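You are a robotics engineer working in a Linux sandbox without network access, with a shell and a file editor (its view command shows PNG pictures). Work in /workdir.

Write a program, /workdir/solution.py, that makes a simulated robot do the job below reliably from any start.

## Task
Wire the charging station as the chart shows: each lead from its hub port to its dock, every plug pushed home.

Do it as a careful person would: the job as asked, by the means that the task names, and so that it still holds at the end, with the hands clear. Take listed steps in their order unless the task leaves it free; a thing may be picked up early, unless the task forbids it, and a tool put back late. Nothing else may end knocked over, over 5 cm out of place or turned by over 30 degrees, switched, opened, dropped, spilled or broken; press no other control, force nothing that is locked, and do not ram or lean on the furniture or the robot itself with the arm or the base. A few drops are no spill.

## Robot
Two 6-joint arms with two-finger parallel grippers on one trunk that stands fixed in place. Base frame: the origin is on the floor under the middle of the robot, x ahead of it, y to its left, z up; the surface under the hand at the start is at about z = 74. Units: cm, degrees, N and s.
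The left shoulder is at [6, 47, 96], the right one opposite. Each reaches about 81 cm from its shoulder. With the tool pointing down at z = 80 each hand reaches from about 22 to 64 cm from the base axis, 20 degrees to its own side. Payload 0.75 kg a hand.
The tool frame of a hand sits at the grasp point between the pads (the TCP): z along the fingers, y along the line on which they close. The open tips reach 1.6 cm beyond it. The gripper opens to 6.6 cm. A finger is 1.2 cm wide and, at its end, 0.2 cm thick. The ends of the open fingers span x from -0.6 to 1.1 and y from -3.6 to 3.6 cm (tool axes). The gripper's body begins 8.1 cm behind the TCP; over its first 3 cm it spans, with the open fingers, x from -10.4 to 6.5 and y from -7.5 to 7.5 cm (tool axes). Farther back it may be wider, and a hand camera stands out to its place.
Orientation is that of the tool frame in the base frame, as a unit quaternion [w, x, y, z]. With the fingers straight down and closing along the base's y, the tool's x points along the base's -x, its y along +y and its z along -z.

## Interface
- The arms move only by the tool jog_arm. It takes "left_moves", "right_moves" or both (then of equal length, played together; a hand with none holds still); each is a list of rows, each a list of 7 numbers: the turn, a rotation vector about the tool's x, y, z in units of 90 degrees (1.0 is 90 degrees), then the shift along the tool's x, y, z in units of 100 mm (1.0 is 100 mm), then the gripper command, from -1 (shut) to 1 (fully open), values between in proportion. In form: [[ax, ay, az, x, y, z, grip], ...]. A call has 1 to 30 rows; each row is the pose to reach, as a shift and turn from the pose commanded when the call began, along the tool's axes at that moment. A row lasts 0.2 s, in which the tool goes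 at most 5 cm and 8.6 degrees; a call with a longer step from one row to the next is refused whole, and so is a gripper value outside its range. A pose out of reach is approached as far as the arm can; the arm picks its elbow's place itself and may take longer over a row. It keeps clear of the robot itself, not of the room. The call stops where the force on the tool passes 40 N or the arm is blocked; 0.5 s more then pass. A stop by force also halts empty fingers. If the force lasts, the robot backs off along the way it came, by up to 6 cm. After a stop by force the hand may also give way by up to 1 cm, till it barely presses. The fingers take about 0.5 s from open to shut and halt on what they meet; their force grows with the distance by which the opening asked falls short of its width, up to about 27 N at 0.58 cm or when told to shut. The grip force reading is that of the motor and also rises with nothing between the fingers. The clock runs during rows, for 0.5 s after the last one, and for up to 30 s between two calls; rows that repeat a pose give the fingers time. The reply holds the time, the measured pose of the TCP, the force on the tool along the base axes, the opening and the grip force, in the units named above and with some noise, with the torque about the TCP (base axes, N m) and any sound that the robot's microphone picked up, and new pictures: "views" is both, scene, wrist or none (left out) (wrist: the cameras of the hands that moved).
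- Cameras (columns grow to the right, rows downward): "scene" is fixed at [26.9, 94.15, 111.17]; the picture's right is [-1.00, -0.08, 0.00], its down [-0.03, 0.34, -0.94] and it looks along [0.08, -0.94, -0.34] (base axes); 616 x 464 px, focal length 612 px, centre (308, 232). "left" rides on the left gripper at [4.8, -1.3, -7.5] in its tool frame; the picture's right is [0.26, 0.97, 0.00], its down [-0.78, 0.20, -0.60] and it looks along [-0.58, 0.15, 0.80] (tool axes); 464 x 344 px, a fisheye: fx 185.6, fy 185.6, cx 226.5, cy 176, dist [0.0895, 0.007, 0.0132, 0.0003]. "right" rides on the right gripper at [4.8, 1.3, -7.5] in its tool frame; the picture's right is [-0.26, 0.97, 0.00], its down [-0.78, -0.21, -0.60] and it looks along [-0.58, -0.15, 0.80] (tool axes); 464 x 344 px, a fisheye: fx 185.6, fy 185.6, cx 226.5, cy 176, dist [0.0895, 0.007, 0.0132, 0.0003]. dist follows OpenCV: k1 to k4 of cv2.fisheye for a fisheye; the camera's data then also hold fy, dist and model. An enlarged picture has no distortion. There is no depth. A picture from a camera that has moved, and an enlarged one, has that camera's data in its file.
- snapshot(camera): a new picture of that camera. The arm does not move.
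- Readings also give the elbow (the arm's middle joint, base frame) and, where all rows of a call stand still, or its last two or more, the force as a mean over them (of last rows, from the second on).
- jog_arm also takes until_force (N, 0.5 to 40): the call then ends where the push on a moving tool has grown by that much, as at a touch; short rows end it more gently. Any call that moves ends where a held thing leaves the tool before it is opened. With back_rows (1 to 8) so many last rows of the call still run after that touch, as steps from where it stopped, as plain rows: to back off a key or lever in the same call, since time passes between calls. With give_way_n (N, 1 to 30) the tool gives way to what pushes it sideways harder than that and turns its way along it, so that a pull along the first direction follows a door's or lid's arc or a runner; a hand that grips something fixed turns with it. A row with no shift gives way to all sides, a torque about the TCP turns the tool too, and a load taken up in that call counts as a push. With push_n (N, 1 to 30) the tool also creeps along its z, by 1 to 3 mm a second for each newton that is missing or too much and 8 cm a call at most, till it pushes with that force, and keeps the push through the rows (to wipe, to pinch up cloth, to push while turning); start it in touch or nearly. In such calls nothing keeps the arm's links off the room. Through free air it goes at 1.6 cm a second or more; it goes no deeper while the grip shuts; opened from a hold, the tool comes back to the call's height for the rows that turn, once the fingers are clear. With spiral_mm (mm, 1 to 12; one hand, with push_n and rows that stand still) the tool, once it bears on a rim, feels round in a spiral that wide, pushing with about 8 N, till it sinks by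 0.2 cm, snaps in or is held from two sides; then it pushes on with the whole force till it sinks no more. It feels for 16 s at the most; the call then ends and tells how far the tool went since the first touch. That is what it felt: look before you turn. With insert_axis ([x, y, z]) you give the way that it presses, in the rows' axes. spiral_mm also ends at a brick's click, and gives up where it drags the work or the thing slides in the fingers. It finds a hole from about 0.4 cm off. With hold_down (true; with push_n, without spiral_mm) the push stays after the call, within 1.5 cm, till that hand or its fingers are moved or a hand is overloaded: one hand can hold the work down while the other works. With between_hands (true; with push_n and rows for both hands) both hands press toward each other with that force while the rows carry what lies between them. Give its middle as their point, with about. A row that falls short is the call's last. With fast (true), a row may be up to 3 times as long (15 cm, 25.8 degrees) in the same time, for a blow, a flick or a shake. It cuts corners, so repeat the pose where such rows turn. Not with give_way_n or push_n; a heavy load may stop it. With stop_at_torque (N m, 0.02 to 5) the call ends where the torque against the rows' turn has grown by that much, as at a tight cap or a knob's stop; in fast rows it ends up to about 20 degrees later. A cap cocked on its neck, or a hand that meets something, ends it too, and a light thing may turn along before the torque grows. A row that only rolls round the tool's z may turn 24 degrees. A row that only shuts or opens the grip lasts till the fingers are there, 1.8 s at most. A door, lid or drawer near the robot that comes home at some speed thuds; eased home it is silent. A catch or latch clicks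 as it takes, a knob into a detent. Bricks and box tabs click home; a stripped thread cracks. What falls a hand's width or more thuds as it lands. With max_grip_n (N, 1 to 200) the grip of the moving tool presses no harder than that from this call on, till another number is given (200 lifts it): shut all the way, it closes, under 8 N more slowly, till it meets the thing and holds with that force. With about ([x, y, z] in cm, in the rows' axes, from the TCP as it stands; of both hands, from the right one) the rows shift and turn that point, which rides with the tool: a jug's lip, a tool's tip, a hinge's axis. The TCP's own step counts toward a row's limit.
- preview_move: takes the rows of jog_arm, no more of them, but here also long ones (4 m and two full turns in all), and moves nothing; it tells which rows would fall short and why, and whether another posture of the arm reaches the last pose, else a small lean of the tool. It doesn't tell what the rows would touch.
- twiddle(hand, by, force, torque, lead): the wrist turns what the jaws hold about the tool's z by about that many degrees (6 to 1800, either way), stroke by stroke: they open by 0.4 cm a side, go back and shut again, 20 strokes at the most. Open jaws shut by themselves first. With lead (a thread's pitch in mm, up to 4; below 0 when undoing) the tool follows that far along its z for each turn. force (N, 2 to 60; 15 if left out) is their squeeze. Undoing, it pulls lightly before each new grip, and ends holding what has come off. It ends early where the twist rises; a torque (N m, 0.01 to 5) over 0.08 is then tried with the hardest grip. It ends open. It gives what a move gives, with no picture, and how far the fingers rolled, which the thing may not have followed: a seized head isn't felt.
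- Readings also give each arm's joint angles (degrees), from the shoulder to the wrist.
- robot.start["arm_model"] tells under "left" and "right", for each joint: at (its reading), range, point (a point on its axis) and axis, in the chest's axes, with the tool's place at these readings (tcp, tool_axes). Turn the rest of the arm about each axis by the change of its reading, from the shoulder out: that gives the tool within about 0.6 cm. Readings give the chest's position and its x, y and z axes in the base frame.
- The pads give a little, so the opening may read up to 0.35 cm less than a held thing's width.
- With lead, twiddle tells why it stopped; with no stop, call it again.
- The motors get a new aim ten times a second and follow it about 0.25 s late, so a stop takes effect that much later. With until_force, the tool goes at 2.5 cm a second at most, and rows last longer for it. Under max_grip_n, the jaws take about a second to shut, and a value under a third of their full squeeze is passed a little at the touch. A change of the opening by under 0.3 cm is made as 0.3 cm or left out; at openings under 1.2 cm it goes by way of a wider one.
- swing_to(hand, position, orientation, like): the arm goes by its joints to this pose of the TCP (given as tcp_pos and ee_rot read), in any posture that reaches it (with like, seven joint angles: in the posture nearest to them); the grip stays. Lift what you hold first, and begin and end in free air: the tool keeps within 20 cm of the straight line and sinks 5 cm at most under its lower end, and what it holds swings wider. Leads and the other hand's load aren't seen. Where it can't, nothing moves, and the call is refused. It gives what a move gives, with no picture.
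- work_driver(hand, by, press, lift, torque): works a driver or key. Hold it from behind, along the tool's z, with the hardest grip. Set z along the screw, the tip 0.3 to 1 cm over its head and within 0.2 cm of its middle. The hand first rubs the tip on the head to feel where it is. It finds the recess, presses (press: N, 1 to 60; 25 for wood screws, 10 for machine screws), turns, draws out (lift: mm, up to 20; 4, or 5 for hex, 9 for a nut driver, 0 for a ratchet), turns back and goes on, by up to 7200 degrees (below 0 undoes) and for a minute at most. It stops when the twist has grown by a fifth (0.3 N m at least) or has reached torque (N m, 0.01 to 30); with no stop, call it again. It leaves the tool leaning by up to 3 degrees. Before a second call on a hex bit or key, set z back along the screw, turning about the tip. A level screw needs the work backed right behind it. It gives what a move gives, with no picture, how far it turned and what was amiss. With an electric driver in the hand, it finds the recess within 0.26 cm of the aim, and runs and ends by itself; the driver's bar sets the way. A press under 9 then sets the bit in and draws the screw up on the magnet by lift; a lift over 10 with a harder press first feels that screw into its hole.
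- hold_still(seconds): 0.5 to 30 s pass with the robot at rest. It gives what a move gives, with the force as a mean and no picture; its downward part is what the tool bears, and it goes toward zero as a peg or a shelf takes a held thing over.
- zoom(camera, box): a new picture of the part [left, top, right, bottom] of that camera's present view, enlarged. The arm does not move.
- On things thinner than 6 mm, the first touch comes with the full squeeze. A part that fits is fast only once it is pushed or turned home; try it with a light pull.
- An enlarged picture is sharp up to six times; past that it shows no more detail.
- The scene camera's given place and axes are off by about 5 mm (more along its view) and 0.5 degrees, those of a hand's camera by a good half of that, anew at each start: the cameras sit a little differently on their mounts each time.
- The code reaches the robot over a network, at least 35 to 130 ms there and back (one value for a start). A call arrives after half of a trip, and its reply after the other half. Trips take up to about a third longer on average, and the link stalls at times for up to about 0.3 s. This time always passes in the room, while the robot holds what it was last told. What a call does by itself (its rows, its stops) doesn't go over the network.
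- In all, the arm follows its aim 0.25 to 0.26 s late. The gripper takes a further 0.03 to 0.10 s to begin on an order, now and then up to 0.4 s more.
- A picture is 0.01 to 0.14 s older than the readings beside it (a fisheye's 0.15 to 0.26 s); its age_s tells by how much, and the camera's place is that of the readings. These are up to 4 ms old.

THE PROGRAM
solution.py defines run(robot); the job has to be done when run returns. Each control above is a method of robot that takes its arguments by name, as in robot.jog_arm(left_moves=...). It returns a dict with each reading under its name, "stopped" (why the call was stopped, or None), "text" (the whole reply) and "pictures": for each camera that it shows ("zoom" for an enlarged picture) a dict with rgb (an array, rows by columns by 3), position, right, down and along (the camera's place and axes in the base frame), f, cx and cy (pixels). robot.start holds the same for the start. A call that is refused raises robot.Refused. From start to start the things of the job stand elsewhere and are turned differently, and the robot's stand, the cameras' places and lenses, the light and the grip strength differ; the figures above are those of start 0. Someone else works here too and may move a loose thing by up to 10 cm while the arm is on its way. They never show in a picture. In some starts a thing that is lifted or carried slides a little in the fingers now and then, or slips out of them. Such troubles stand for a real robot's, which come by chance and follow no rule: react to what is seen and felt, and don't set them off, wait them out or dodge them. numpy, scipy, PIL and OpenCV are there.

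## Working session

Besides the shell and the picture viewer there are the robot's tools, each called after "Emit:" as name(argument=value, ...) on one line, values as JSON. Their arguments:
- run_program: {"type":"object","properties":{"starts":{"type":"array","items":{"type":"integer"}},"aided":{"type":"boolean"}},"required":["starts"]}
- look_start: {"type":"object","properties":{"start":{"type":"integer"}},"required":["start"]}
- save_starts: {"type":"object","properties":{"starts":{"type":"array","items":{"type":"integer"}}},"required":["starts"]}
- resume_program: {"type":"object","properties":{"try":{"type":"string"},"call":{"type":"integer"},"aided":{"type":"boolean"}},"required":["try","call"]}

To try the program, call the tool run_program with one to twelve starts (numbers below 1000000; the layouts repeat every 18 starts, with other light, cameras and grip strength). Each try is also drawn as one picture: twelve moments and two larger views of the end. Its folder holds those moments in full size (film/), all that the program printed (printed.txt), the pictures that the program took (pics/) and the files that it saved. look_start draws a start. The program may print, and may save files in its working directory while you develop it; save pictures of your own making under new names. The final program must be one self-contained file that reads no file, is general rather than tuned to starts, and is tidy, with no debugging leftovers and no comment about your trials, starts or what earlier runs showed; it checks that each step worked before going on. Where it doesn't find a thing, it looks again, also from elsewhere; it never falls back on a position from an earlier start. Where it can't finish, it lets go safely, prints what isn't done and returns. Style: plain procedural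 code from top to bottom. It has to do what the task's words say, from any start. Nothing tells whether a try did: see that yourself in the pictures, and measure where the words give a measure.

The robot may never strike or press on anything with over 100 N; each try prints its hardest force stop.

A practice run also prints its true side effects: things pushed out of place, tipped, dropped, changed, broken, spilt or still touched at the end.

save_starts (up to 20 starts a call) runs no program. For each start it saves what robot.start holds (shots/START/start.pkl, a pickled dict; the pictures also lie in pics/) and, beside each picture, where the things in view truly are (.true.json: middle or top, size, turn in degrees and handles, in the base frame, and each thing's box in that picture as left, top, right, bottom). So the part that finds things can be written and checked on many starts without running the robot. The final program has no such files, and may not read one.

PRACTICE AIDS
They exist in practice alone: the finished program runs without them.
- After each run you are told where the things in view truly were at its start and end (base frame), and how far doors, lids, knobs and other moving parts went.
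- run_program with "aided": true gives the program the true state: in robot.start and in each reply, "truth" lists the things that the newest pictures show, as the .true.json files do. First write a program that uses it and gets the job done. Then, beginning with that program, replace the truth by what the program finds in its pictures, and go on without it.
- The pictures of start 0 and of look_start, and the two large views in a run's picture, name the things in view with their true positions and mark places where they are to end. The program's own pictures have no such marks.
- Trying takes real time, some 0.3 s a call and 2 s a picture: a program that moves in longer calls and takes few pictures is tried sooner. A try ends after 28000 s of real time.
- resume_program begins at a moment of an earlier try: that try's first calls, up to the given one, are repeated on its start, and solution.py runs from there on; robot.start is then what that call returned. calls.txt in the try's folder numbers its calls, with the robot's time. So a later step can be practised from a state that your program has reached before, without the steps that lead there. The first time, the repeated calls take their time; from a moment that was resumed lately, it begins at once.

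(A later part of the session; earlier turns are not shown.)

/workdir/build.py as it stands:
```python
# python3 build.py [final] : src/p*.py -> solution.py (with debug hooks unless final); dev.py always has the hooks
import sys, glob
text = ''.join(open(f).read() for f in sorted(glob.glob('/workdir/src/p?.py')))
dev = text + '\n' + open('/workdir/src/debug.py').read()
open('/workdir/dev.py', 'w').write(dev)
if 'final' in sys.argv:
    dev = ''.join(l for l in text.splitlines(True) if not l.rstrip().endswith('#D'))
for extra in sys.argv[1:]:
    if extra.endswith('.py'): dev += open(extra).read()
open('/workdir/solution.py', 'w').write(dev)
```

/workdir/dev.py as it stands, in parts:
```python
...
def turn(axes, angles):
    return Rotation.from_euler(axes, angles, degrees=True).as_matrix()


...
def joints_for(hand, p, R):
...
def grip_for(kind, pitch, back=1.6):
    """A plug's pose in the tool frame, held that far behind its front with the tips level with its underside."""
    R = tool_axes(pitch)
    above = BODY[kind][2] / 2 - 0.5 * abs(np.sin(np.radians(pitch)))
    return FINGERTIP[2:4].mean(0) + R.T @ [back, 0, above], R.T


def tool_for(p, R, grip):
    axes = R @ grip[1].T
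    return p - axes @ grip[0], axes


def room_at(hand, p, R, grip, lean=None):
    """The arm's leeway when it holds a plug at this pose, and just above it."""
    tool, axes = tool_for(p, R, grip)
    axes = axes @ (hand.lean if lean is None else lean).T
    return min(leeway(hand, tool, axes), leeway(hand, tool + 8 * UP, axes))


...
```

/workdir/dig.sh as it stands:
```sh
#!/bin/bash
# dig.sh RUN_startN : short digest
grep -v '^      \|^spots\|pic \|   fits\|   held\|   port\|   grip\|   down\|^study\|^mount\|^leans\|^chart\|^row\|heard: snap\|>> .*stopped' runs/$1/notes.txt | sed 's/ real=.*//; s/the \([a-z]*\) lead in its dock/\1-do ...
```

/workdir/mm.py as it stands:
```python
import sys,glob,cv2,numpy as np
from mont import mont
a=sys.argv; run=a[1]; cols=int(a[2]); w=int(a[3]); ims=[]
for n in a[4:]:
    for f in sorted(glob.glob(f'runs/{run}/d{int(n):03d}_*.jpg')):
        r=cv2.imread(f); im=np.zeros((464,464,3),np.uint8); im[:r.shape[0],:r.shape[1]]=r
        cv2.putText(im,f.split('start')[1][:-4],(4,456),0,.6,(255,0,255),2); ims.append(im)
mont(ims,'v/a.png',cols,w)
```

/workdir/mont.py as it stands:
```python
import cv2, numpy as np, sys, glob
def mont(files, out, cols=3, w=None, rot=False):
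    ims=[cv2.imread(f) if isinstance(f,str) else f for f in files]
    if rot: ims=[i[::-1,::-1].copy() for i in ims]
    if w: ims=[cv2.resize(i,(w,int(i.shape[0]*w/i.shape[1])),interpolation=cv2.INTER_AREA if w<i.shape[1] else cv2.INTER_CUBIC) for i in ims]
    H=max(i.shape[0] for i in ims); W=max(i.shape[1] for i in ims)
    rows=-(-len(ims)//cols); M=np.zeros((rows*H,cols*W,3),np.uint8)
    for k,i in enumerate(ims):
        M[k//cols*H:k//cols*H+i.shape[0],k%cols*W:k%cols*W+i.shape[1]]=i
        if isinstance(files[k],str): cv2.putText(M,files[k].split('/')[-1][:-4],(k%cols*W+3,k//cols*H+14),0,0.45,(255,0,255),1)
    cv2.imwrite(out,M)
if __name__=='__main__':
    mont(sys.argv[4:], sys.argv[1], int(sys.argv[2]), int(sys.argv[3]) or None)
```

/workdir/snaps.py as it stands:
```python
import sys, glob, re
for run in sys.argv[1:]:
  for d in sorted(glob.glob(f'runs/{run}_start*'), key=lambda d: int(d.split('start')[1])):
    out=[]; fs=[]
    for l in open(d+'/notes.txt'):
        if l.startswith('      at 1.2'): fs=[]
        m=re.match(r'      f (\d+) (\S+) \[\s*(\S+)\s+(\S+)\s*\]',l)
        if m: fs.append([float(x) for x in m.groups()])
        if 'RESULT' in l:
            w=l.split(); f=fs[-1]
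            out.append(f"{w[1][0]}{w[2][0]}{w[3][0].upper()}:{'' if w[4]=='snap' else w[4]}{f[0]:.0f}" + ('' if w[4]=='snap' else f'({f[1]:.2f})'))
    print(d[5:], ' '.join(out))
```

```bash
cd /workdir && awk '$2>572 && $2<581' runs/030_start7/calls.txt | tr '\n' ';'; python3 mm.py 030_start7 4 380 103 104 107 108; cp v/a.png v/b.png; python3 mm.py 030_start2 4 380 37 38; python3 -c "
import cv2,numpy as np
a,b=cv2.imread('v/a.png'),cv2.imread('v/b.png'); a=np.pad(a,((0,0),(0,b.shape[1]-a.shape[1]),(0,0))); cv2.imwrite('v/a.png',np.vstack([b,a]))"
```

```text
532 572.1 s zoom;533 573.8 s jog_arm;534 574.9 s jog_arm;535 575.7 s jog_arm;536 576.8 s jog_arm;537 577.9 s jog_arm;538 578.9 s jog_arm;539 580.4 s jog_arm;540 580.5 s preview_move;
```

View /workdir/v/a.png

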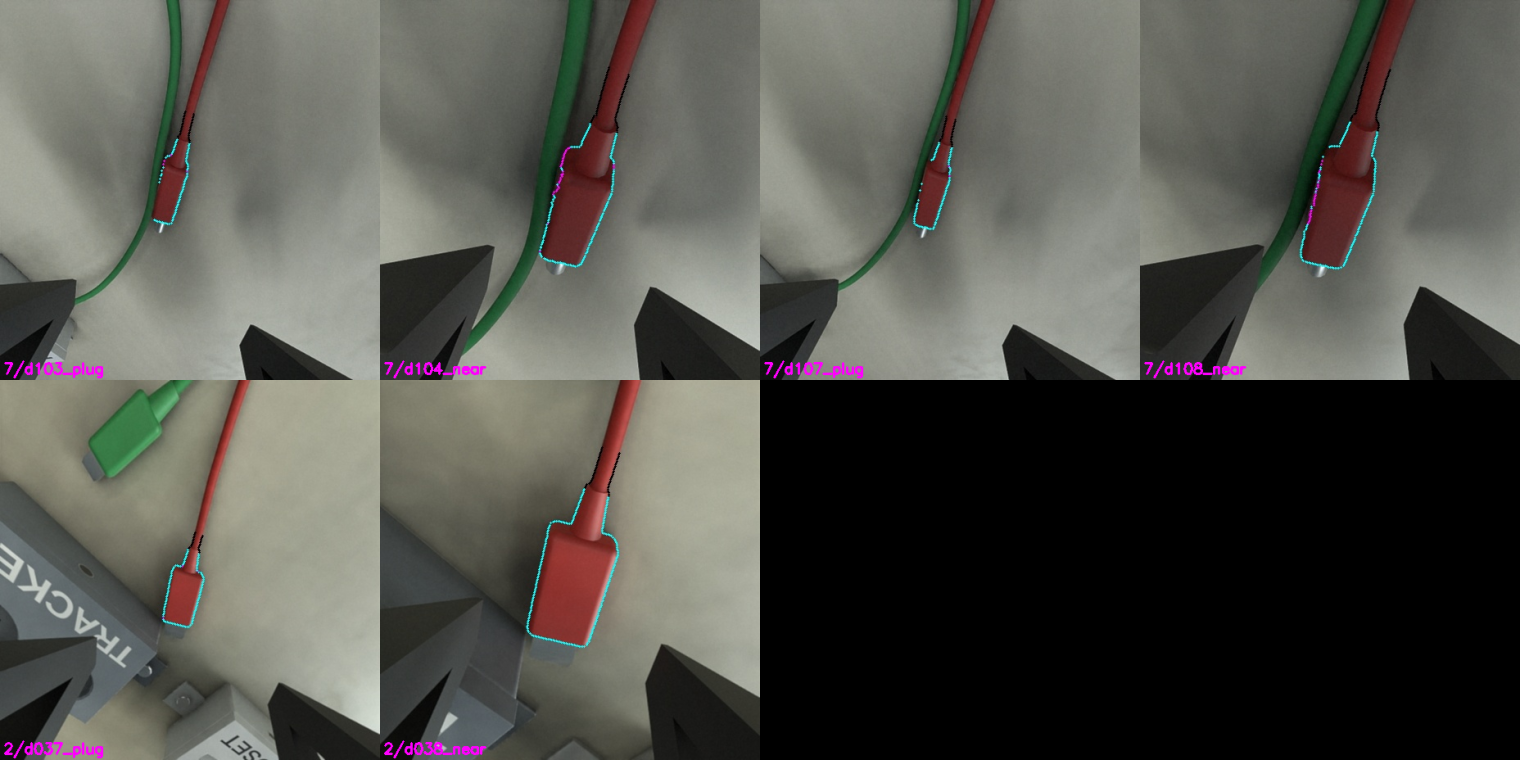

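```bash
cd /workdir && for s in 3 5 10; do echo "== $s"; ./dig.sh 030_start$s | cut -c1-200 | sed 's/| insp.*//' ; done
```

```text
== 3
JOB orange-dock 0 t=83.2|aside yellow barrel right 15 [ 45.5 -40.1 74.4] 29| put [ 45.4 -47.5 74.5]
orange-dock 1 t=115.3|aside yellow wide right 5 [ 38. -27.3 74.4] 29| put [ 42.4 -55. 74.5]
orange-dock 2 t=145.7|route right 20 slim [ 42.2 -23.4 74.1] -10 True| R snap 0.71
green-dock 0 t=183.5|aside red barrel left 5 [42. 24.2 74.5] -10| put [42.4 37.5 74.5]
green-dock 1 t=214.1|aside red wide left 5 [39.5 8.8 74.1] -31| put [48.4 37.5 74.5]
green-dock 2 t=246.7|route left 25 slim [47.3 10.9 74.8] 7 True| R miss -0.27| R miss -0.29| R miss -0.22| R miss -0.16| R miss -0.15| R miss -0.11| R miss -0.11| R miss -0.11|SETBACK the plug did not
green-dock 3 t=383.6
green-dock 4 t=392.2|route left 25 slim [51.1 28.7 74.7] 16 True| R miss -0.31| R miss -0.3| R miss -0.3| R miss -0.29| R miss -0.28| R miss -0.31| R miss -0.25| R miss -0.28|SETBACK the plug did not 
green-dock 5 t=525.8
green-dock 6 t=534.4|route left 25 slim [51.2 28.9 74.8] 16 True| R miss -0.32| R miss -0.32| R miss -0.22| R miss -0.19| R miss -0.16| R miss -0.18| R miss -0.19| R miss -0.14|SETBACK the plug did no
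green-dock 7 t=670.9
green-dock 8 t=679.9|route left 25 slim [51.1 28.4 74.8] 13 True| R miss -0.26| R miss -0.21| R miss -0.23| R miss -0.24| R miss -0.22| R miss -0.21| R miss -0.19| R miss -0.2|SETBACK the plug did not
green-dock 9 t=818.0
orange-hub 0 t=826.9|route right 25 wide [44.6 -6.9 74.6] 55 True| R snap 0.78
green-hub 0 t=867.2|route left 30 wide [48.6 -3.1 74. ] -52 True| R miss -0.04| R snap 0.78
red-hub 0 t=921.5|route left 25 wide [48.4 37.1 74.9] 30 False| put [42.4 5. 74.5]
red-hub 1 t=953.7|route left 25 wide [42.7 4.5 74.7] -17 False| put [42.4 -5. 74.5]
red-hub 2 t=984.1|route right 30 wide [42.8 -5.8 74.2] -32 True| R snap 0.75
red-dock 0 t=1027.7|route left 25 barrel [41.3 30.5 74.8] 72 False| put [42.4 5. 74.5]
red-dock 1 t=1062.4|route right 45 barrel [43.5 5.5 74.1] 1 True| R stuck 0.76
red-dock 2 t=1118.6
red-dock 3 t=1126.9|route right 25 barrel [ 52.4 -25.9 74.4] -4 True| R snap 1.01
yellow-hub 0 t=1164.2|route right 10 wide [ 42.5 -55.4 74.3] -13 True| R snap 0.85
yellow-dock 0 t=1210.9|route right 25 barrel [ 42.6 -42.3 74.1] -70 False| put [42.4 2.5 74.5]
yellow-dock 1 t=1246.9|route left 30 barrel [42. 1.8 75.7] 23 True|SETBACK more than the plug is in the fingers
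yellow-dock 2 t=1269.4|route left 30 barrel [42.3 0.9 75.7] 22 True| R snap 0.97
== 5
JOB orange-dock 0 t=58.4|aside yellow barrel right 5 [ 41.1 -27.6 74.4] 26| put [ 40.5 -34.5 74.5]
orange-dock 1 t=89.5|aside yellow wide right 5 [ 34.4 -14.2 74.4] 27| put [ 43.5 -39.5 74.5]
orange-dock 2 t=119.5|route right 30 slim [40.1 -3.5 74.5] -33 True| R snap 0.69
green-dock 0 t=156.7|aside red wide left 5 [44.6 39.4 74.3] -14| put [37.5 53. 74.5]
green-dock 1 t=185.3|route left 15 slim [39.4 29.2 74.3] 15 True| R snap 0.5
orange-hub 0 t=221.7|route left 30 wide [47.3 10.4 74.3] 33 True| R snap 0.81
green-hub 0 t=260.7|route left 30 wide [34.4 4.7 74.4] -92 True| R snap 0.76
yellow-hub 0 t=299.6|route right 5 wide [ 43.3 -39.8 74.3] -14 False| put [40.5 -4.5 74.5]
yellow-hub 1 t=329.5|route left 30 wide [40.5 -3.9 74.4] 13 True| R snap 0.68
yellow-dock 0 t=368.4|route right 25 barrel [ 38.5 -28.3 74.5] -71 False| put [43.5 -2. 74.5]
yellow-dock 1 t=402.6|route left 20 barrel [43.6 -1.7 74.5] 0 True| R snap 0.93
red-hub 0 t=441.2|route left 5 wide [37.5 53. 74.4] 2 True| R snap 0.95
red-dock 0 t=480.0|route left 25 barrel [43.3 42.2 74.4] 38 False| put [37.5 5.5 74.5]
red-dock 1 t=513.3|route left 25 barrel [37.3 6. 74.7] -26 False| put [37.5 5.5 74.5]
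red-dock 2 t=542.9|route left 25 barrel [37.2 5.9 74.6] -27 False| put [37.5 5.5 74.5]
red-dock 3 t=573.3|route left 25 barrel [37.2 5.8 74.6] -28 False| put [37.5 5.5 74.5]
red-dock 4 t=602.4|route left 25 barrel [37.4 5.8 74.6] -28 False| put [37.5 5.5 74.5]
red-dock 5 t=632.1|route left 25 barrel [37.3 5.7 74.6] -28 False| put [37.5 5.5 74.5]
red-dock 6 t=662.5|route left 25 barrel [37.3 5.7 74.6] -29 False| put [37.5 5.5 74.5]
red-dock 7 t=692.6|route left 25 barrel [37.2 5.7 74.6] -29 False| put [37.5 5.5 74.5]
red-dock 8 t=723.0|route left 25 barrel [37.1 5.6 74.5] -30 False| put [37.5 5.5 74.5]
red-dock 9 t=753.4|route left 25 barrel [37.3 5.7 74.6] -29 False| put [37.5 5.5 74.5]
== 10
JOB orange-dock 0 t=69.2|aside yellow wide right 15 [ 45.2 -22.7 74.4] -23| put [ 48.5 -42.3 74.5]
orange-dock 1 t=98.6|route right 25 slim [ 52. -10.7 74.4] 24 True| R snap 0.66
green-dock 0 t=133.2|aside red wide left 15 [40. 30.5 74.5] 8| put [48.5 47.7 74.5]
green-dock 1 t=160.4|route left 20 slim [44. 22.3 74.4] 2 True| R snap 0.59
orange-hub 0 t=194.5|route right 25 wide [45.7 3.5 74.7] 54 False| put [45.5 0.2 74.5]
orange-hub 1 t=224.7|route right 25 wide [45.3 1.4 74.6] 45 False| put [45.5 0.2 74.5]
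orange-hub 2 t=253.6|route right 25 wide [45.5 1.4 74.6] 44 False| put [45.5 0.2 74.5]
orange-hub 3 t=281.4|route right 25 wide [45.4 1.6 74.6] 44 False| put [45.5 0.2 74.5]
orange-hub 4 t=310.1|route right 25 wide [45.5 1.4 74.6] 43 False| put [45.5 0.2 74.5]
orange-hub 5 t=339.1|route right 25 wide [45.4 1.5 74.6] 42 False| put [45.5 0.2 74.5]
orange-hub 6 t=367.9|route right 25 wide [45.5 1.4 74.6] 41 False| put [45.5 0.2 74.5]
orange-hub 7 t=396.5|route right 25 wide [45.4 1.3 74.6] 40 False| put [45.5 0.2 74.5]
orange-hub 8 t=425.0|route right 25 wide [45.4 1.3 74.6] 41 False| put [45.5 0.2 74.5]
orange-hub 9 t=454.1|route right 25 wide [45.3 1.3 74.6] 40 False| put [45.5 0.2 74.5]
green-hub 0 t=483.8|route left 20 wide [43.7 6.8 74. ] -54 True| R snap 0.87
yellow-hub 0 t=524.3|route right 25 wide [ 45.7 -43. 74.2] -57 False| put [42.5 5.2 74.5]
yellow-hub 1 t=555.4|route left 30 wide [43.1 5.9 74.7] 29 True| R snap 0.69
yellow-dock 0 t=593.1|route right 25 barrel [ 38. -31.6 74.4] -75 False| put [45.5 -2.3 74.5]
yellow-dock 1 t=626.9|route left 30 barrel [45.6 -2.3 74.7] 2 True| R snap 1.08
red-hub 0 t=666.7|route left 30 wide [48.6 48.7 74.7] 39 True| R miss 0.26| R snap 0.56
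red-dock 0 t=721.0|route left 45 barrel [38.8 41.3 75. ] 79 False| put [45.5 -4.8 74.5]
red-dock 1 t=759.3|route right 30 barrel [45.4 -5.4 74.4] -26 True| R snap 1.08
```

```bash
cd /workdir && grep '^study' runs/030_start3/notes.txt; awk '/JOB the green lead in its dock 2/,/JOB the green lead in its dock 3/' runs/030_start3/notes.txt | grep '   port\|held\|pic\|f 15' | cut -c1-120 | head -20; for s in 12 16; do echo "== $s"; ./dig.sh 030_start$s | cut -c1-170 | sed 's/| insp.*//; s/ \[[^]]*74.5\]$//' | awk '{k=$0; gsub(/[-0-9.]+/,"",k); if (k!=p || ++n<2) print; if (k!=p) n=0; p=k}' ; done
```

```text
study left wide [54.64 -6.   76.42] [ 4.8 -0.1 -6.3] 0.66 2.4
study left wide [53.72 -6.48 77.02] [ 4.3 -4.3 -7.5] 0.92 15.7
study right wide [54.13 -5.87 75.89] [ 1.1  2.2 -1.4] 0.98 11.0
study left barrel [54.78 13.36 77.01] [ 3.6 -3.8 -8.5] 0.83 11.7
study left slim [54.31 29.25 76.51] [2.7 0.5 0.5] 0.96 12.5
study right barrel [ 54.14 -25.11  76.01] [ 1.6  1.7 -2. ] 0.98 4.3
study right slim [ 54.51 -39.74  76.31] [ 1.2 -0.7  0.4] 0.85 12.1
   [pic 50 plug]
   [pic 51 near]
   held [-1.25 -0.    2.13] [-0.1 25.6 -0.2] 6.0 0.96 1.18 33.8 1
   held [-1.22  0.02  2.13] [-0.2 25.9 -0.2] 6.1 0.92 1.18 32.8 1
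   [pic 53 port]
   port [-0.07  0.08 -0.18] [-0.8 -0.   0.4] 0.2 1.5 [ 0.07 -0.88  0.01]
   held [-1.27  0.    2.16] [-0.1 25.7 -0.1] 6.0 0.93 1.18 33.2 1
   [pic 54 port]
   port [ 0.11  0.09 -0.18] [-0.8 -0.   0.4] 0.21 1.0 [-0.11 -0.45  0.41]
      f 15 -0.27 [-0.09 -0.34] [-26.1   1.7   2.4] 1.18
   held [-1.25  0.02  2.12] [-0.1 25.7 -0.1] 6.0 0.89 1.18 33.1 1
   [pic 55 port]
   port [-0.38 -0.07  0.06] [-0.8  0.1  0.4] 0.21 1.2 [ 0.38  0.54 -0.29]
      f 15 -0.29 [-0.02  0.03] [-23.7   2.4   3.2] 1.18
   held [-1.28 -0.    2.14] [-0.1 25.3 -0.1] 6.0 0.93 1.18 32.6 1
   [pic 56 port]
   port [ 0.17  0.03 -0.17] [-0.8 -0.   0.3] 0.15 1.2 [-0.17 -0.43  0.37]
      f 15 -0.22 [-0.02  0.26] [-22.    1.3   0.9] 1.18
   held [-1.27  0.    2.16] [-0.1 23.  -0.1] 6.3 0.96 1.18 33.1 1
   [pic 57 port]
== 12
JOB orange-dock 0 t=75.5|aside yellow wide right 5 [ 38. -20.8 74.3] 35| put
orange-dock 1 t=107.8|route right 25 slim [ 41.9 -10.8 74.8] -5 True| R miss -0.44| R miss -0.37| R miss -0.35| R miss -0.39| R miss -0.39| R miss -0.35| R miss -0.33| R 
orange-dock 2 t=242.5
orange-dock 3 t=250.6|route right 20 slim [ 51. -28. 74.8] -7 True| R miss 0.07| R snap 0.66
green-dock 0 t=299.8|aside red barrel left 15 [40.9 39.9 74.5] 31| put
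green-dock 1 t=329.5|aside red wide left 15 [47.6 27.3 74.3] -7| put
green-dock 2 t=358.9|route left 20 slim [51.9 21.5 74.3] -6 True| R snap 0.56
orange-hub 0 t=408.9|route right 25 wide [43.5 3.5 74.1] 58 False| put
orange-hub 1 t=441.2|route right 25 wide [45.4 1.5 74.5] 43 False| put
green-hub 0 t=721.6|route left 25 wide [49.7 6.1 74.1] -49 True| R snap 0.85
red-hub 0 t=763.2|route left 10 wide [48.3 53.9 74.4] 13 True| R snap 0.82
red-dock 0 t=804.9|route left 25 barrel [44.6 38.4 74.4] 50 False| >> 824.4 ['heard: pop']| put
green-dock 3 t=860.5
green-dock 4 t=870.0|route left 20 slim [46.1 14.9 74. ] 77 True| R snap 0.51
green-hub 1 t=910.0
red-dock 1 t=945.8|route left 15 barrel [41.4 13.2 74.4] -70 False| put
red-dock 2 t=978.3|route left 25 barrel [42.6 0.4 74.8] -61 False| put
red-dock 5 t=1078.7|SETBACK the plug was not found within reach
red-dock 6 t=1190.5|SETBACK the plug was not found within reach
red-dock 8 t=1442.5|SETBACK the plug was not found within reach|
== 16
JOB orange-dock 0 t=69.4|aside yellow wide right 5 [ 45.3 -26.9 74.4] 36| put
orange-dock 1 t=99.0|route right 30 slim [48.8 -2.5 74.4] -19 True| R snap 0.7
green-dock 0 t=136.4|aside red barrel left -5 [37.2 44.7 74.5] 26| put
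green-dock 1 t=163.3|aside red wide left 15 [44. 31.1 74.4] 10| put
green-dock 2 t=191.3|route left 20 slim [43.3 24.4 74.3] 8 True| R snap 0.63
orange-hub 0 t=226.6|SETBACK the plug was not found within reach
orange-hub 1 t=313.1|SETBACK the plug was not found within reach
green-hub 0 t=1139.5|route left 30 wide [46.4 -2.1 74.6] -73 True| R stuck 0.55
green-hub 1 t=1186.0
yellow-hub 0 t=1212.7|route right 5 wide [ 45.3 -36.9 74.3] 0 False| put
yellow-hub 1 t=1242.0|route right 25 wide [42.5 -3.7 74.4] 34 False| put
yellow-hub 2 t=1270.4|route right 25 wide [42.5 -3.8 74.4] 29 False| put
yellow-dock 0 t=1491.3|route right 25 barrel [ 50.5 -34. 74.5] -31 False| put [42.4 5.5 74.5]|
```

```bash
cd /workdir && grep '^study' runs/030_start12/notes.txt; ls runs/030_start3 | grep study | tr '\n' ' '; ls runs/030_start12 | grep 'study\|port' | head -12 | tr '\n' ' '; awk '/JOB the orange lead in its dock 1/,/JOB the orange lead in its dock 2/' runs/030_start12/notes.txt | grep '   port' | head -3;  awk '/JOB the orange lead in hub port 4 0/,/JOB the orange lead in hub port 4 1/' runs/030_start16/notes.txt | cut -c1-170 | head -12;  awk '/JOB the red lead in its dock 5/,/JOB the red lead in its dock 6/' runs/030_start12/notes.txt | cut -c1-200 | head -6
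```

```text
study left wide [54.59  5.32 76.32] [ 0.5 -0.1  0.9] 0.97 11.2
study right wide [55.28 -2.04 76.94] [ 1.1 -4.6  1.1] 0.47 0.4
study right wide [55.11  1.88 77.2 ] [-4.7  1.   0.6] 0.41 0.0
study left barrel [54.55 24.79 76.27] [0.2 0.1 0.6] 0.98 9.8
study left slim [54.41 39.55 76.29] [0.1 0.4 0.2] 0.84 11.4
study right barrel [ 54.8  -13.12  76.95] [-0.2 -3.9  2.1] 0.99 4.7
study right slim [ 54.28 -29.11  76.78] [-1.5  1.5 -0.3] 0.6 12.0
study right slim [ 54.3  -29.21  76.71] [-1.3  0.6  0.1] 0.87 13.0
d003_study.jpg d004_study.jpg d005_study.jpg d007_study.jpg d009_study.jpg d013_study.jpg d015_study.jpg d003_study.jpg d004_study.jpg d005_study.jpg d007_study.jpg d009_study.jpg d012_study.jpg d014_study.jpg d015_study.jpg d029_port.jpg d030_port.jpg d031_port.jpg d032_port.jpg    port [ 0.32  0.04 -0.04] [-0.1 -1.8 -0. ] 0.41 1.2 [-0.32 -0.91  0.41]
   port [ 0.08  0.18 -0.06] [-0.2 -0.5  0. ] 0.27 0.9 [-0.08 -0.28  0.56]
   port [ 0.31 -0.15 -0.14] [-0.1 -0.8  0.1] 0.3 1.1 [-0.31  0.25  0.64]
JOB the orange lead in hub port 4 0 t=226.6 real=519 cpu=39
   fits 0.94 [('wide', 12.1, 0.99), ('slim', 6.0, 0.57)] (array([50.02,  9.13, 74.36]), array([57., -0.,  0.]))
   [pic 49 plug]
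   fits 0.94 [('wide', 12.0, 0.97), ('slim', 4.5, 0.38)] (array([49.88,  8.82, 74.35]), array([57.,  0.,  1.]))
   [pic 50 plug]
   fits 0.92 [('wide', 13.3, 0.98), ('slim', 6.7, 0.56)] (array([49.99,  9.09, 74.37]), array([58., -0.,  0.]))
   [pic 51 plug]
spots orange [([49.0, 7.0], 54, [0.81, 0.69])]
spots green [([45.0, -1.0], -78, [0.74, 0.67])]
   fits 0.94 [('wide', 12.9, 1.0), ('slim', 6.4, 0.57)] (array([50.02,  9.09, 74.35]), array([58., -0.,  0.]))
   [pic 53 plug]
   fits 0.95 [('wide', 12.0, 0.99), ('slim', 4.5, 0.38)] (array([49.88,  8.81, 74.33]), array([57., -0.,  1.]))
JOB the red lead in its dock 5 t=1078.7 real=2233 cpu=141
   fits 0.87 [('barrel', 12.9, 1.0), ('wide', 4.6, 0.36)] (array([41.74, -1.67, 74.47]), array([-65.,   2.,  14.]))
   [pic 179 plug]
   fits 0.85 [('barrel', 8.6, 0.83), ('wide', 3.5, 0.33)] (array([41.3 , -2.69, 74.61]), array([-64.,   5.,  -3.]))
   [pic 180 plug]
   fits 0.87 [('barrel', 11.6, 1.0), ('wide', 4.4, 0.38)] (array([41.64, -1.68, 74.44]), array([-65.,   2.,  14.]))
```

```bash
cd /workdir && python3 mm.py 030_start3 4 380 7 9 53 54; cp v/a.png v/b.png; python3 mm.py 030_start12 4 380 4 15 29 30; python3 -c "
import cv2,numpy as np
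a,b=cv2.imread('v/a.png'),cv2.imread('v/b.png'); cv2.imwrite('v/a.png',np.vstack([b,a]))"; grep -n '^leans' runs/030_start3/notes.txt runs/030_start12/notes.txt
```

```text
runs/030_start3/notes.txt:10:leans left [[-2.3, 4.2, -8.4], [-1.0, 3.9, -9.1], [1.7, 3.1, -9.4]]
runs/030_start3/notes.txt:11:leans right [[0.3, -2.3, -1.7], [0.6, -1.7, -2.5], [1.9, -1.1, -2.5]]
runs/030_start12/notes.txt:11:leans left [[0.9, 0.1, 0.6], [0.5, -0.1, 0.5], [0.6, -0.6, 0.7]]
runs/030_start12/notes.txt:12:leans right [[0.8, 3.9, 2.0], [-0.4, 3.3, 2.5]]
```

View /workdir/v/a.png

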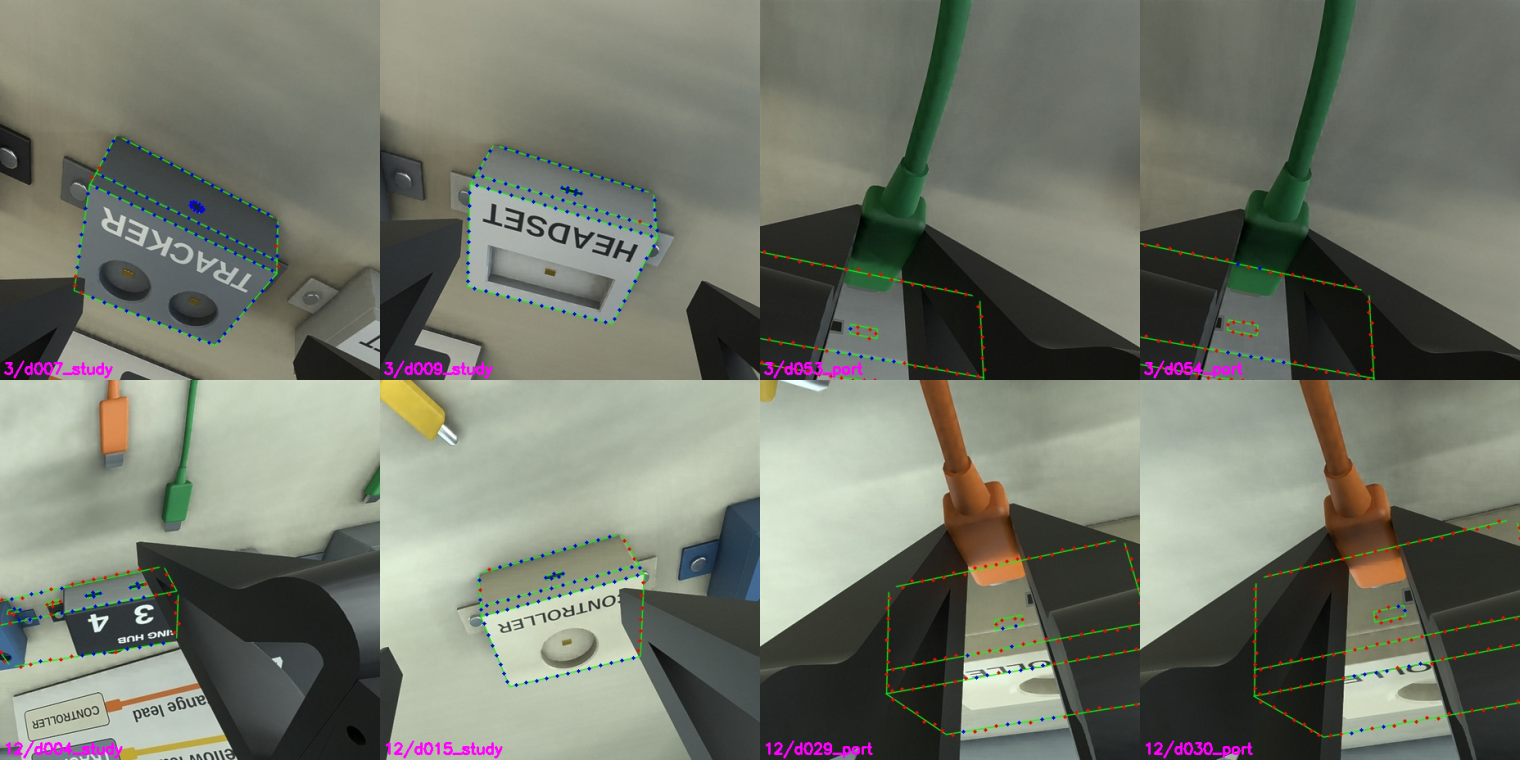

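```bash
cd /workdir
cat > w1.py <<'E'
from dev import *
def H(side):
    s = 1 if side=='left' else -1
    return SimpleNamespace(side=side, sign=s, shoulder=np.array([6,47*s,96.]), lean=np.eye(3))
L,R_=H('left'),H('right')
def parts(hand,p,R):
    q = joints_for(hand, p, R)
    return np.round([70 - q[1], (q[2] - 20) / 2, (120 - abs(q[3])) / 3,(q[4] - 10) / 2, (122 - q[4]) / 2, (170 - abs(q[5])) / 2],0)
if __name__=='__main__':
  for hand,port,kind,pl,h in ((R_,(54.5,-1),'wide',(45.4,1.4),44),(R_,(49.5,-9.5),'barrel',(37.3,5.7),-28),(R_,(54.5,-14.5),'barrel',(41.6,-1.7),-65),(L,(54.5,3),'wide',(42.5,-3.8),30),(L,(54.5,-1),'wide',(45.4,1.4),44),(R_,(54.5,-1),'wide',(50,9),57)):
    print(hand.side,port,pl,h)
    for pitch in range(5,55,10):
        g=grip_for(kind,pitch)
        a=tool_for(np.r_[port,76.4],np.eye(3),g); b=tool_for(np.r_[pl,74.5],turn('z',h),g)
        print('  ',pitch,'port',round(room_at(hand,np.r_[port,76.4],np.eye(3),g),1),parts(hand,*a),'pick',round(room_at(hand,np.r_[pl,74.5],turn('z',h),g),1),parts(hand,*b))
E
python3 w1.py
```

```text
right (54.5, -1) (45.4, 1.4) 44
   5 port -7.4 [-7. -4. 39. 39. 17. 62.] pick 2.8 [ 3.  8. 40. 31. 25. 81.]
   15 port -7.8 [-8. -4. 36. 35. 21. 61.] pick 13.6 [14. 19. 39. 20. 36. 80.]
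   25 port 0.9 [ 1.  5. 33. 27. 29. 57.] pick 11.0 [19. 26. 38. 11. 45. 78.]
   35 port 7.0 [ 7. 13. 28. 21. 35. 50.] pick 2.6 [23. 32. 33.  3. 53. 72.]
   45 port 8.9 [ 9. 18. 23. 19. 37. 42.] pick -1.4 [23. 36.  2. -1. 57. 25.]
right (49.5, -9.5) (37.3, 5.7) -28
   5 port 17.1 [17. 20. 39. 26. 30. 63.] pick -9.1 [-9. -4. 38. 40. 16. 40.]
   15 port 20.4 [22. 26. 35. 20. 36. 58.] pick -9.6 [-10.  -4.  35.  40.  16.  38.]
   25 port 15.7 [25. 30. 30. 16. 40. 51.] pick -10.7 [-11.  -4.  32.  41.  15.  36.]
   35 port 13.3 [26. 33. 24. 13. 43. 41.] pick -12.3 [-12.  -4.  29.  41.  15.  35.]
   45 port 13.7 [26. 36. 16. 14. 42. 29.] pick -14.4 [-14.  -4.  25.  42.  14.  34.]
right (54.5, -14.5) (41.6, -1.7) -65
   5 port 15.5 [15. 19. 39. 27. 29. 67.] pick 3.4 [ 3.  8. 39. 35. 21. 25.]
   15 port 20.0 [21. 25. 36. 20. 36. 63.] pick -9.6 [-10.  -4.  36.  44.  12.  24.]
   25 port 14.2 [25. 30. 31. 14. 42. 56.] pick -10.6 [-11.  -4.  33.  46.  10.  23.]
   35 port 10.7 [27. 34. 24. 11. 45. 44.] pick -12.1 [-12.  -4.  31.  49.   7.  23.]
   45 port 10.6 [26. 37. 14. 11. 45. 30.] pick -14.0 [-14.  -4.  28.  51.   5.  23.]
left (54.5, 3) (42.5, -3.8) 30
   5 port -7.3 [-7. -4. 39. 39. 17. 63.] pick -9.1 [-9. -4. 38. 40. 16. 41.]
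   15 port -6.2 [-6. -3. 36. 35. 21. 61.] pick -9.5 [-10.  -4.  35.  40.  16.  40.]
   25 port 7.2 [ 7. 12. 33. 24. 32. 56.] pick -10.6 [-11.  -4.  32.  40.  16.  38.]
   35 port 11.3 [11. 18. 28. 19. 37. 49.] pick -12.2 [-12.  -4.  28.  41.  15.  36.]
   45 port 12.5 [13. 22. 22. 17. 39. 40.] pick -14.3 [-14.  -4.  25.  41.  15.  35.]
left (54.5, -1) (45.4, 1.4) 44
   5 port -7.4 [-7. -4. 39. 39. 17. 62.] pick -6.3 [-6. -2. 38. 39. 17. 37.]
   15 port -7.8 [-8. -4. 36. 36. 20. 60.] pick -9.6 [-10.  -4.  35.  41.  15.  35.]
   25 port -8.9 [-9. -4. 33. 32. 24. 58.] pick -10.6 [-11.  -4.  32.  42.  14.  34.]
   35 port 1.2 [ 1.  8. 29. 24. 32. 51.] pick -12.2 [-12.  -4.  29.  43.  13.  32.]
   45 port 4.5 [ 4. 13. 24. 21. 35. 44.] pick -14.2 [-14.  -4.  26.  44.  12.  31.]
right (54.5, -1) (50, 9) 57
   5 port -7.4 [-7. -4. 39. 39. 17. 62.] pick -9.0 [-9. -4. 40. 37. 19. 82.]
   15 port -7.8 [-8. -4. 36. 35. 21. 61.] pick -9.5 [-10.  -4.  39.  32.  24.  82.]
   25 port 0.9 [ 1.  5. 33. 27. 29. 57.] pick -10.6 [-11.  -4.  39.  27.  29.  82.]
   35 port 7.0 [ 7. 13. 28. 21. 35. 50.] pick 5.1 [ 5. 13. 38. 12. 44. 80.]
   45 port 8.9 [ 9. 18. 23. 19. 37. 42.] pick 2.2 [ 9. 20. 34.  2. 54. 73.]
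```

```bash
cd /workdir && grep '^study right wide' runs/030_start{3,10,16}/notes.txt; grep -h '      low 0 ' runs/030_start*/notes.txt | tr -d '[]' | awk '{n++; if($8>5)c++; if ($8>10) d++} END{print n,c,d}'; cat > x1.py <<'E'

def run(robot):
    def close(rows, **kw):
        r = robot.jog_arm(left_moves=rows, views='none', **kw)
        print(r['t'], r['stopped'], r['left_contact_force'], r['left_finger_gap'], r['left_gripper_force'], r['left_tcp_pos'])
    close([[0,0,0,0,0,0,-1]]*3)
E
python3 build.py x1.py
```

```text
runs/030_start3/notes.txt:study right wide [54.13 -5.87 75.89] [ 1.1  2.2 -1.4] 0.98 11.0
runs/030_start10/notes.txt:study right wide [54.39 -2.49 76.39] [3.9 1.2 4.5] 0.44 1.0
runs/030_start10/notes.txt:study right wide [54.3   0.96 76.45] [1.1 0.9 0.7] 0.51 0.0
runs/030_start16/notes.txt:study right wide [54.55  0.66 76.43] [ 2.3 -0.2  1. ] 0.49 0.0
runs/030_start16/notes.txt:study right wide [54.43  0.64 76.53] [-0.  -0.  -1.3] 0.48 0.0
323 116 21
```

Emit:
resume_program(try="030_start7", call=536)

```text
start 7: the program ran to its end; ended at 578 s after 1 calls; force stops 0; side effects: charge lead red b is still touched; charge lead green is still touched; picture: runs/031_start7/film.png
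truly, at the start (base frame, cm): green lead middle [31.8, 7.9, 74.2]; green wide plug middle [42.1, -1.4, 74.5], turned -99.0 degrees; green slim plug middle [44.4, 13.4, 74.5], turned -99.0 degrees; red lead middle [26.2, 32.6, 74.2]; red wide plug middle [34.9, 21.8, 74.5], turned -108.0 degrees; red barrel plug middle [39.7, 36.1, 74.6], turned -108.0 degrees; yellow lead middle [32.4, -40.2, 74.2]; yellow wide plug middle [41.1, -29.3, 74.5], turned -71.0 degrees; yellow barrel plug middle [45.9, -43.5, 74.6], turned -71.0 degrees; orange lead middle [32.9, -9.2, 74.2]; orange wide plug middle [46.8, -8.1, 74.5], turned -118.0 degrees; orange slim plug middle [39.7, -21.3, 74.5], turned -118.0 degrees
truly, at the end (base frame, cm): green lead middle [38.2, 15.2, 75.0]; green wide plug middle [48.0, 1.0, 76.3], turned -91.0 degrees; green slim plug middle [47.9, 29.5, 76.4], turned -89.0 degrees; red lead middle [33.5, 7.3, 74.6]; red wide plug middle [48.0, -3.0, 76.4], turned -90.0 degrees; red barrel plug middle [37.0, 25.5, 74.7], turned -34.0 degrees; yellow lead middle [39.6, 2.8, 75.6]; yellow wide plug middle [48.0, -7.0, 76.4], turned -91.0 degrees; yellow barrel plug middle [48.0, 14.5, 76.4], turned -89.0 degrees; orange lead middle [38.1, -25.2, 75.0]; orange wide plug middle [48.0, -11.1, 76.3], turned -89.0 degrees; orange slim plug middle [47.9, -39.4, 76.4], turned -93.0 degrees; wiring chart middle [72.3, 3.4, 87.3], turned -89.0 degrees
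578.4 None [-3.6, 2.3, 6.3] 1.1 33.8 [36.52, 24.32, 75.83]
```

```bash
cd /workdir && cat > x1.py <<'E'

def run(robot):
    def close(rows, **kw):
        r = robot.jog_arm(left_moves=rows, views='none', **kw)
        print(r['t'], r['stopped'], r['left_contact_force'], r['left_finger_gap'], r['left_gripper_force'], r['left_tcp_pos'])
    print(robot.start['t'])
    close([[0,0,0,0,0,0,-1]]*3, max_grip_n=6)
    close([[0,0,0,0,0,0,-1]]*2)
    close([[0,0,0,0,0,0,-0.25]]*2, max_grip_n=200)
    close([[0,0,0,-0.03,0,-0.07,-0.25]]*2)
    close([[0,0,0,0,0,0,-1]]*3, max_grip_n=6)
    close([[0,0,0,0,0,0,-1]]*2, max_grip_n=200)
    close([[0,0,0,0,0,0,-1]]*2)
    close([[0,0,0,-0.15,0,-0.35,-1]]*2)
    close([[0,0,0,0,0,0,-1]]*2)
E
python3 build.py x1.py
```

```text
(no output)
```

Emit:
resume_program(try="030_start7", call=536)

```text
start 7: the program ran to its end; ended at 596 s after 9 calls; force stops 0; side effects: charge lead red b is still touched; charge lead green is still touched; picture: runs/032_start7/film.png
truly, at the start (base frame, cm): green lead middle [31.8, 7.9, 74.2]; green wide plug middle [42.1, -1.4, 74.5], turned -99.0 degrees; green slim plug middle [44.4, 13.4, 74.5], turned -99.0 degrees; red lead middle [26.2, 32.6, 74.2]; red wide plug middle [34.9, 21.8, 74.5], turned -108.0 degrees; red barrel plug middle [39.7, 36.1, 74.6], turned -108.0 degrees; yellow lead middle [32.4, -40.2, 74.2]; yellow wide plug middle [41.1, -29.3, 74.5], turned -71.0 degrees; yellow barrel plug middle [45.9, -43.5, 74.6], turned -71.0 degrees; orange lead middle [32.9, -9.2, 74.2]; orange wide plug middle [46.8, -8.1, 74.5], turned -118.0 degrees; orange slim plug middle [39.7, -21.3, 74.5], turned -118.0 degrees
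truly, at the end (base frame, cm): green lead middle [38.2, 15.4, 76.6]; green wide plug middle [48.0, 1.1, 76.3], turned -91.0 degrees; green slim plug middle [47.9, 29.5, 76.4], turned -89.0 degrees; red lead middle [33.5, 7.3, 75.5]; red wide plug middle [48.0, -3.0, 76.4], turned -90.0 degrees; red barrel plug middle [36.6, 25.5, 78.2], turned -35.0 degrees; yellow lead middle [39.6, 2.8, 75.6]; yellow wide plug middle [48.0, -7.0, 76.4], turned -91.0 degrees; yellow barrel plug middle [48.0, 14.5, 76.4], turned -89.0 degrees; orange lead middle [38.1, -25.2, 75.0]; orange wide plug middle [48.0, -11.1, 76.3], turned -89.0 degrees; orange slim plug middle [47.9, -39.4, 76.4], turned -93.0 degrees; wiring chart middle [72.3, 3.4, 87.3], turned -89.0 degrees
576.8
582.8 None [-1.6, 0.9, 5.3] 1.33 8.3 [36.66, 24.24, 75.84]
583.8 None [-0.7, 0.9, 6.0] 1.33 7.3 [36.67, 24.24, 75.84]
585.1 None [-5.9, 3.0, 12.3] 2.34 0.0 [36.51, 24.33, 75.85]
586.1 None [1.2, -1.2, 1.3] 2.47 0.4 [36.46, 24.37, 75.87]
592.1 None [0.2, 0.4, -1.4] 1.42 4.2 [36.41, 24.45, 75.93]
593.1 None [0.7, -2.4, 0.1] 1.06 32.8 [36.45, 24.43, 75.94]
594.2 None [-1.0, -0.4, -0.1] 1.08 33.0 [36.46, 24.42, 75.94]
595.2 None [-0.2, 0.2, -3.4] 1.1 33.2 [36.31, 24.61, 79.42]
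596.2 None [1.2, -0.1, -2.0] 1.08 33.0 [36.32, 24.59, 79.44]
```

```bash
cd /workdir
python3 snaps.py 030 | sed 's/\( gsL:miss15([-0-9.]*)\)\{3,\}/ .../; s/\( osR:miss15([-0-9.]*)\)\{3,\}/ .../'; grep -h -B11 'RESULT.*stuck' runs/030_start*/notes.txt | cut -c1-70; grep -h AGAIN runs/030_start*/notes.txt
```

```text
030_start0 osR:22 gsL:18 owR:18 gwL:22 rwL:22 rbR:15 ywL:miss15(0.11) ywL:miss15(0.07) ywL:18 ybL:24
030_start1 osR:18 gsL:18 owR:29 gwL:20 ywL:18 ybL:18 rwL:29 rbR:20
030_start2 osR:15 owR:20 ywL:20 osR:18 osR:12 ybL:18 rwL:18 rbR:24
030_start3 osR:18 ... gsL:miss22(-0.26) gsL:miss20(-0.21) gsL:miss15(-0.23) gsL:miss15(-0.24) gsL:miss15(-0.22) gsL:miss15(-0.21) gsL:miss15(-0.19) gsL:miss15(-0.20) owR:20 gwL:miss15(-0.04) gwL:22 rwR:24 rbR:stuck19(0.76) rbR:18 ywR:29 ybL:24
030_start5 osR:15 gsL:20 owL:20 gwL:18 ywL:20 ybL:20 rwL:20
030_start6 osR:15 gsL:18 owR:26 gwL:18 ywL:20 ybL:12 rwL:22 rbR:18
030_start7 osR:22 gsL:18 owR:22 gwL:20 ywR:26 ybL:18 rwR:18 rbR:19
030_start10 osR:15 gsL:15 gwL:26 ywL:20 ybL:22 rwL:miss22(0.26) rwL:20 rbR:15
030_start12 ... osR:miss18(-0.35) osR:miss18(-0.33) osR:miss15(-0.24) osR:miss15(0.07) osR:15 gsL:15 gwL:22 rwL:18 gsL:15
030_start13 osR:18 gsL:15 owL:22 gwL:20 rwL:19 rbR:24 ywL:19 osR:20 ybL:15
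030_start14 osR:15 gsL:18 owR:22 gwL:20 rwL:20 rbR:stuck19(1.01) ywR:26 ybL:18
030_start16 osR:18 gsL:20 gwL:stuck19(0.55)
      f 15 0.66 [0.01 0.21] [-17.6  -2.1   0.1] 1.05
      f 18 0.68 [0.02 0.22] [-16.4  -0.7  -1.1] 1.05
      f 20 0.68 [0.01 0.21] [-18.2  -2.2   0.5] 1.05
      f 22 0.74 [0.02 0.21] [-21.6  -0.3  -3.8] 1.05
      f 24 0.8 [0.01 0.21] [-25.2  -0.6  -1.6] 1.05
      f 26 0.85 [0.   0.21] [-24.1  -3.1  -3. ] 1.05
      f 19 0.88 [0.01 0.2 ] [-20.3  -3.8   2.7] 1.05
      f 29 0.94 [0.02 0.23] [-27.   -2.6  -3.3] 1.05
      f 19 0.98 [0.02 0.22] [-21.2  -2.7   2. ] 1.05
      f 32 1.01 [0.02 0.25] [-30.4  -3.5  -2.6] 1.05
      f 19 1.01 [0.04 0.25] [-22.1  -1.7   2.2] 1.05
   RESULT red barrel right stuck 1.01
--
      f 15 0.47 [0.04 0.06] [-13.7   1.9  -3.8] 1.6
      f 18 0.51 [0.06 0.06] [-18.4   3.3  -1.2] 1.6
      f 20 0.51 [0.05 0.06] [-21.3   4.1  -1.7] 1.6
      f 22 0.53 [0.04 0.06] [-24.4   4.9  -0.1] 1.57
      f 24 0.54 [0.04 0.06] [-26.7   4.9   0.2] 1.57
      f 26 0.54 [0.05 0.06] [-31.    4.2   1. ] 1.57
      f 19 0.54 [0.04 0.05] [-24.7   6.    4.8] 1.57
      f 29 0.54 [0.05 0.07] [-30.6   5.8  -1.4] 1.57
      f 19 0.55 [0.04 0.05] [-23.9   5.2   5.7] 1.57
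      f 32 0.55 [0.05 0.06] [-34.2   7.1  -0.1] 1.57
      f 19 0.55 [0.04 0.05] [-24.    6.5   8.2] 1.57
   RESULT green wide left stuck 0.55
--
      f 15 0.64 [-0.35  0.02] [-20.6  -4.5   3.6] 1.04
      f 18 0.65 [-0.34  0.01] [-25.2  -4.9   3.7] 1.04
      f 20 0.66 [-0.32 -0.01] [-25.9  -5.    4.4] 1.04
      f 22 0.67 [-0.29 -0.03] [-28.4  -5.3   3. ] 1.06
      f 24 0.67 [-0.3  -0.04] [-30.6  -4.3   4.4] 1.04
      f 26 0.68 [-0.29 -0.05] [-33.2  -6.1   4.3] 1.04
      f 19 0.69 [-0.25 -0.06] [-29.   -6.2   5.5] 1.06
      f 29 0.72 [-0.27 -0.11] [-33.8  -5.8   3.9] 1.06
      f 19 0.71 [-0.3  -0.12] [-26.   -3.5   5.2] 1.04
      f 32 0.76 [-0.26 -0.13] [-35.9  -5.6   3.1] 1.06
      f 19 0.76 [-0.29 -0.14] [-25.8  -4.4   3.9] 1.04
   RESULT red barrel right stuck 0.76
   AGAIN green wide set()
   AGAIN red barrel {'snap'}
   AGAIN green wide {'snap'}
   AGAIN yellow wide set()
```

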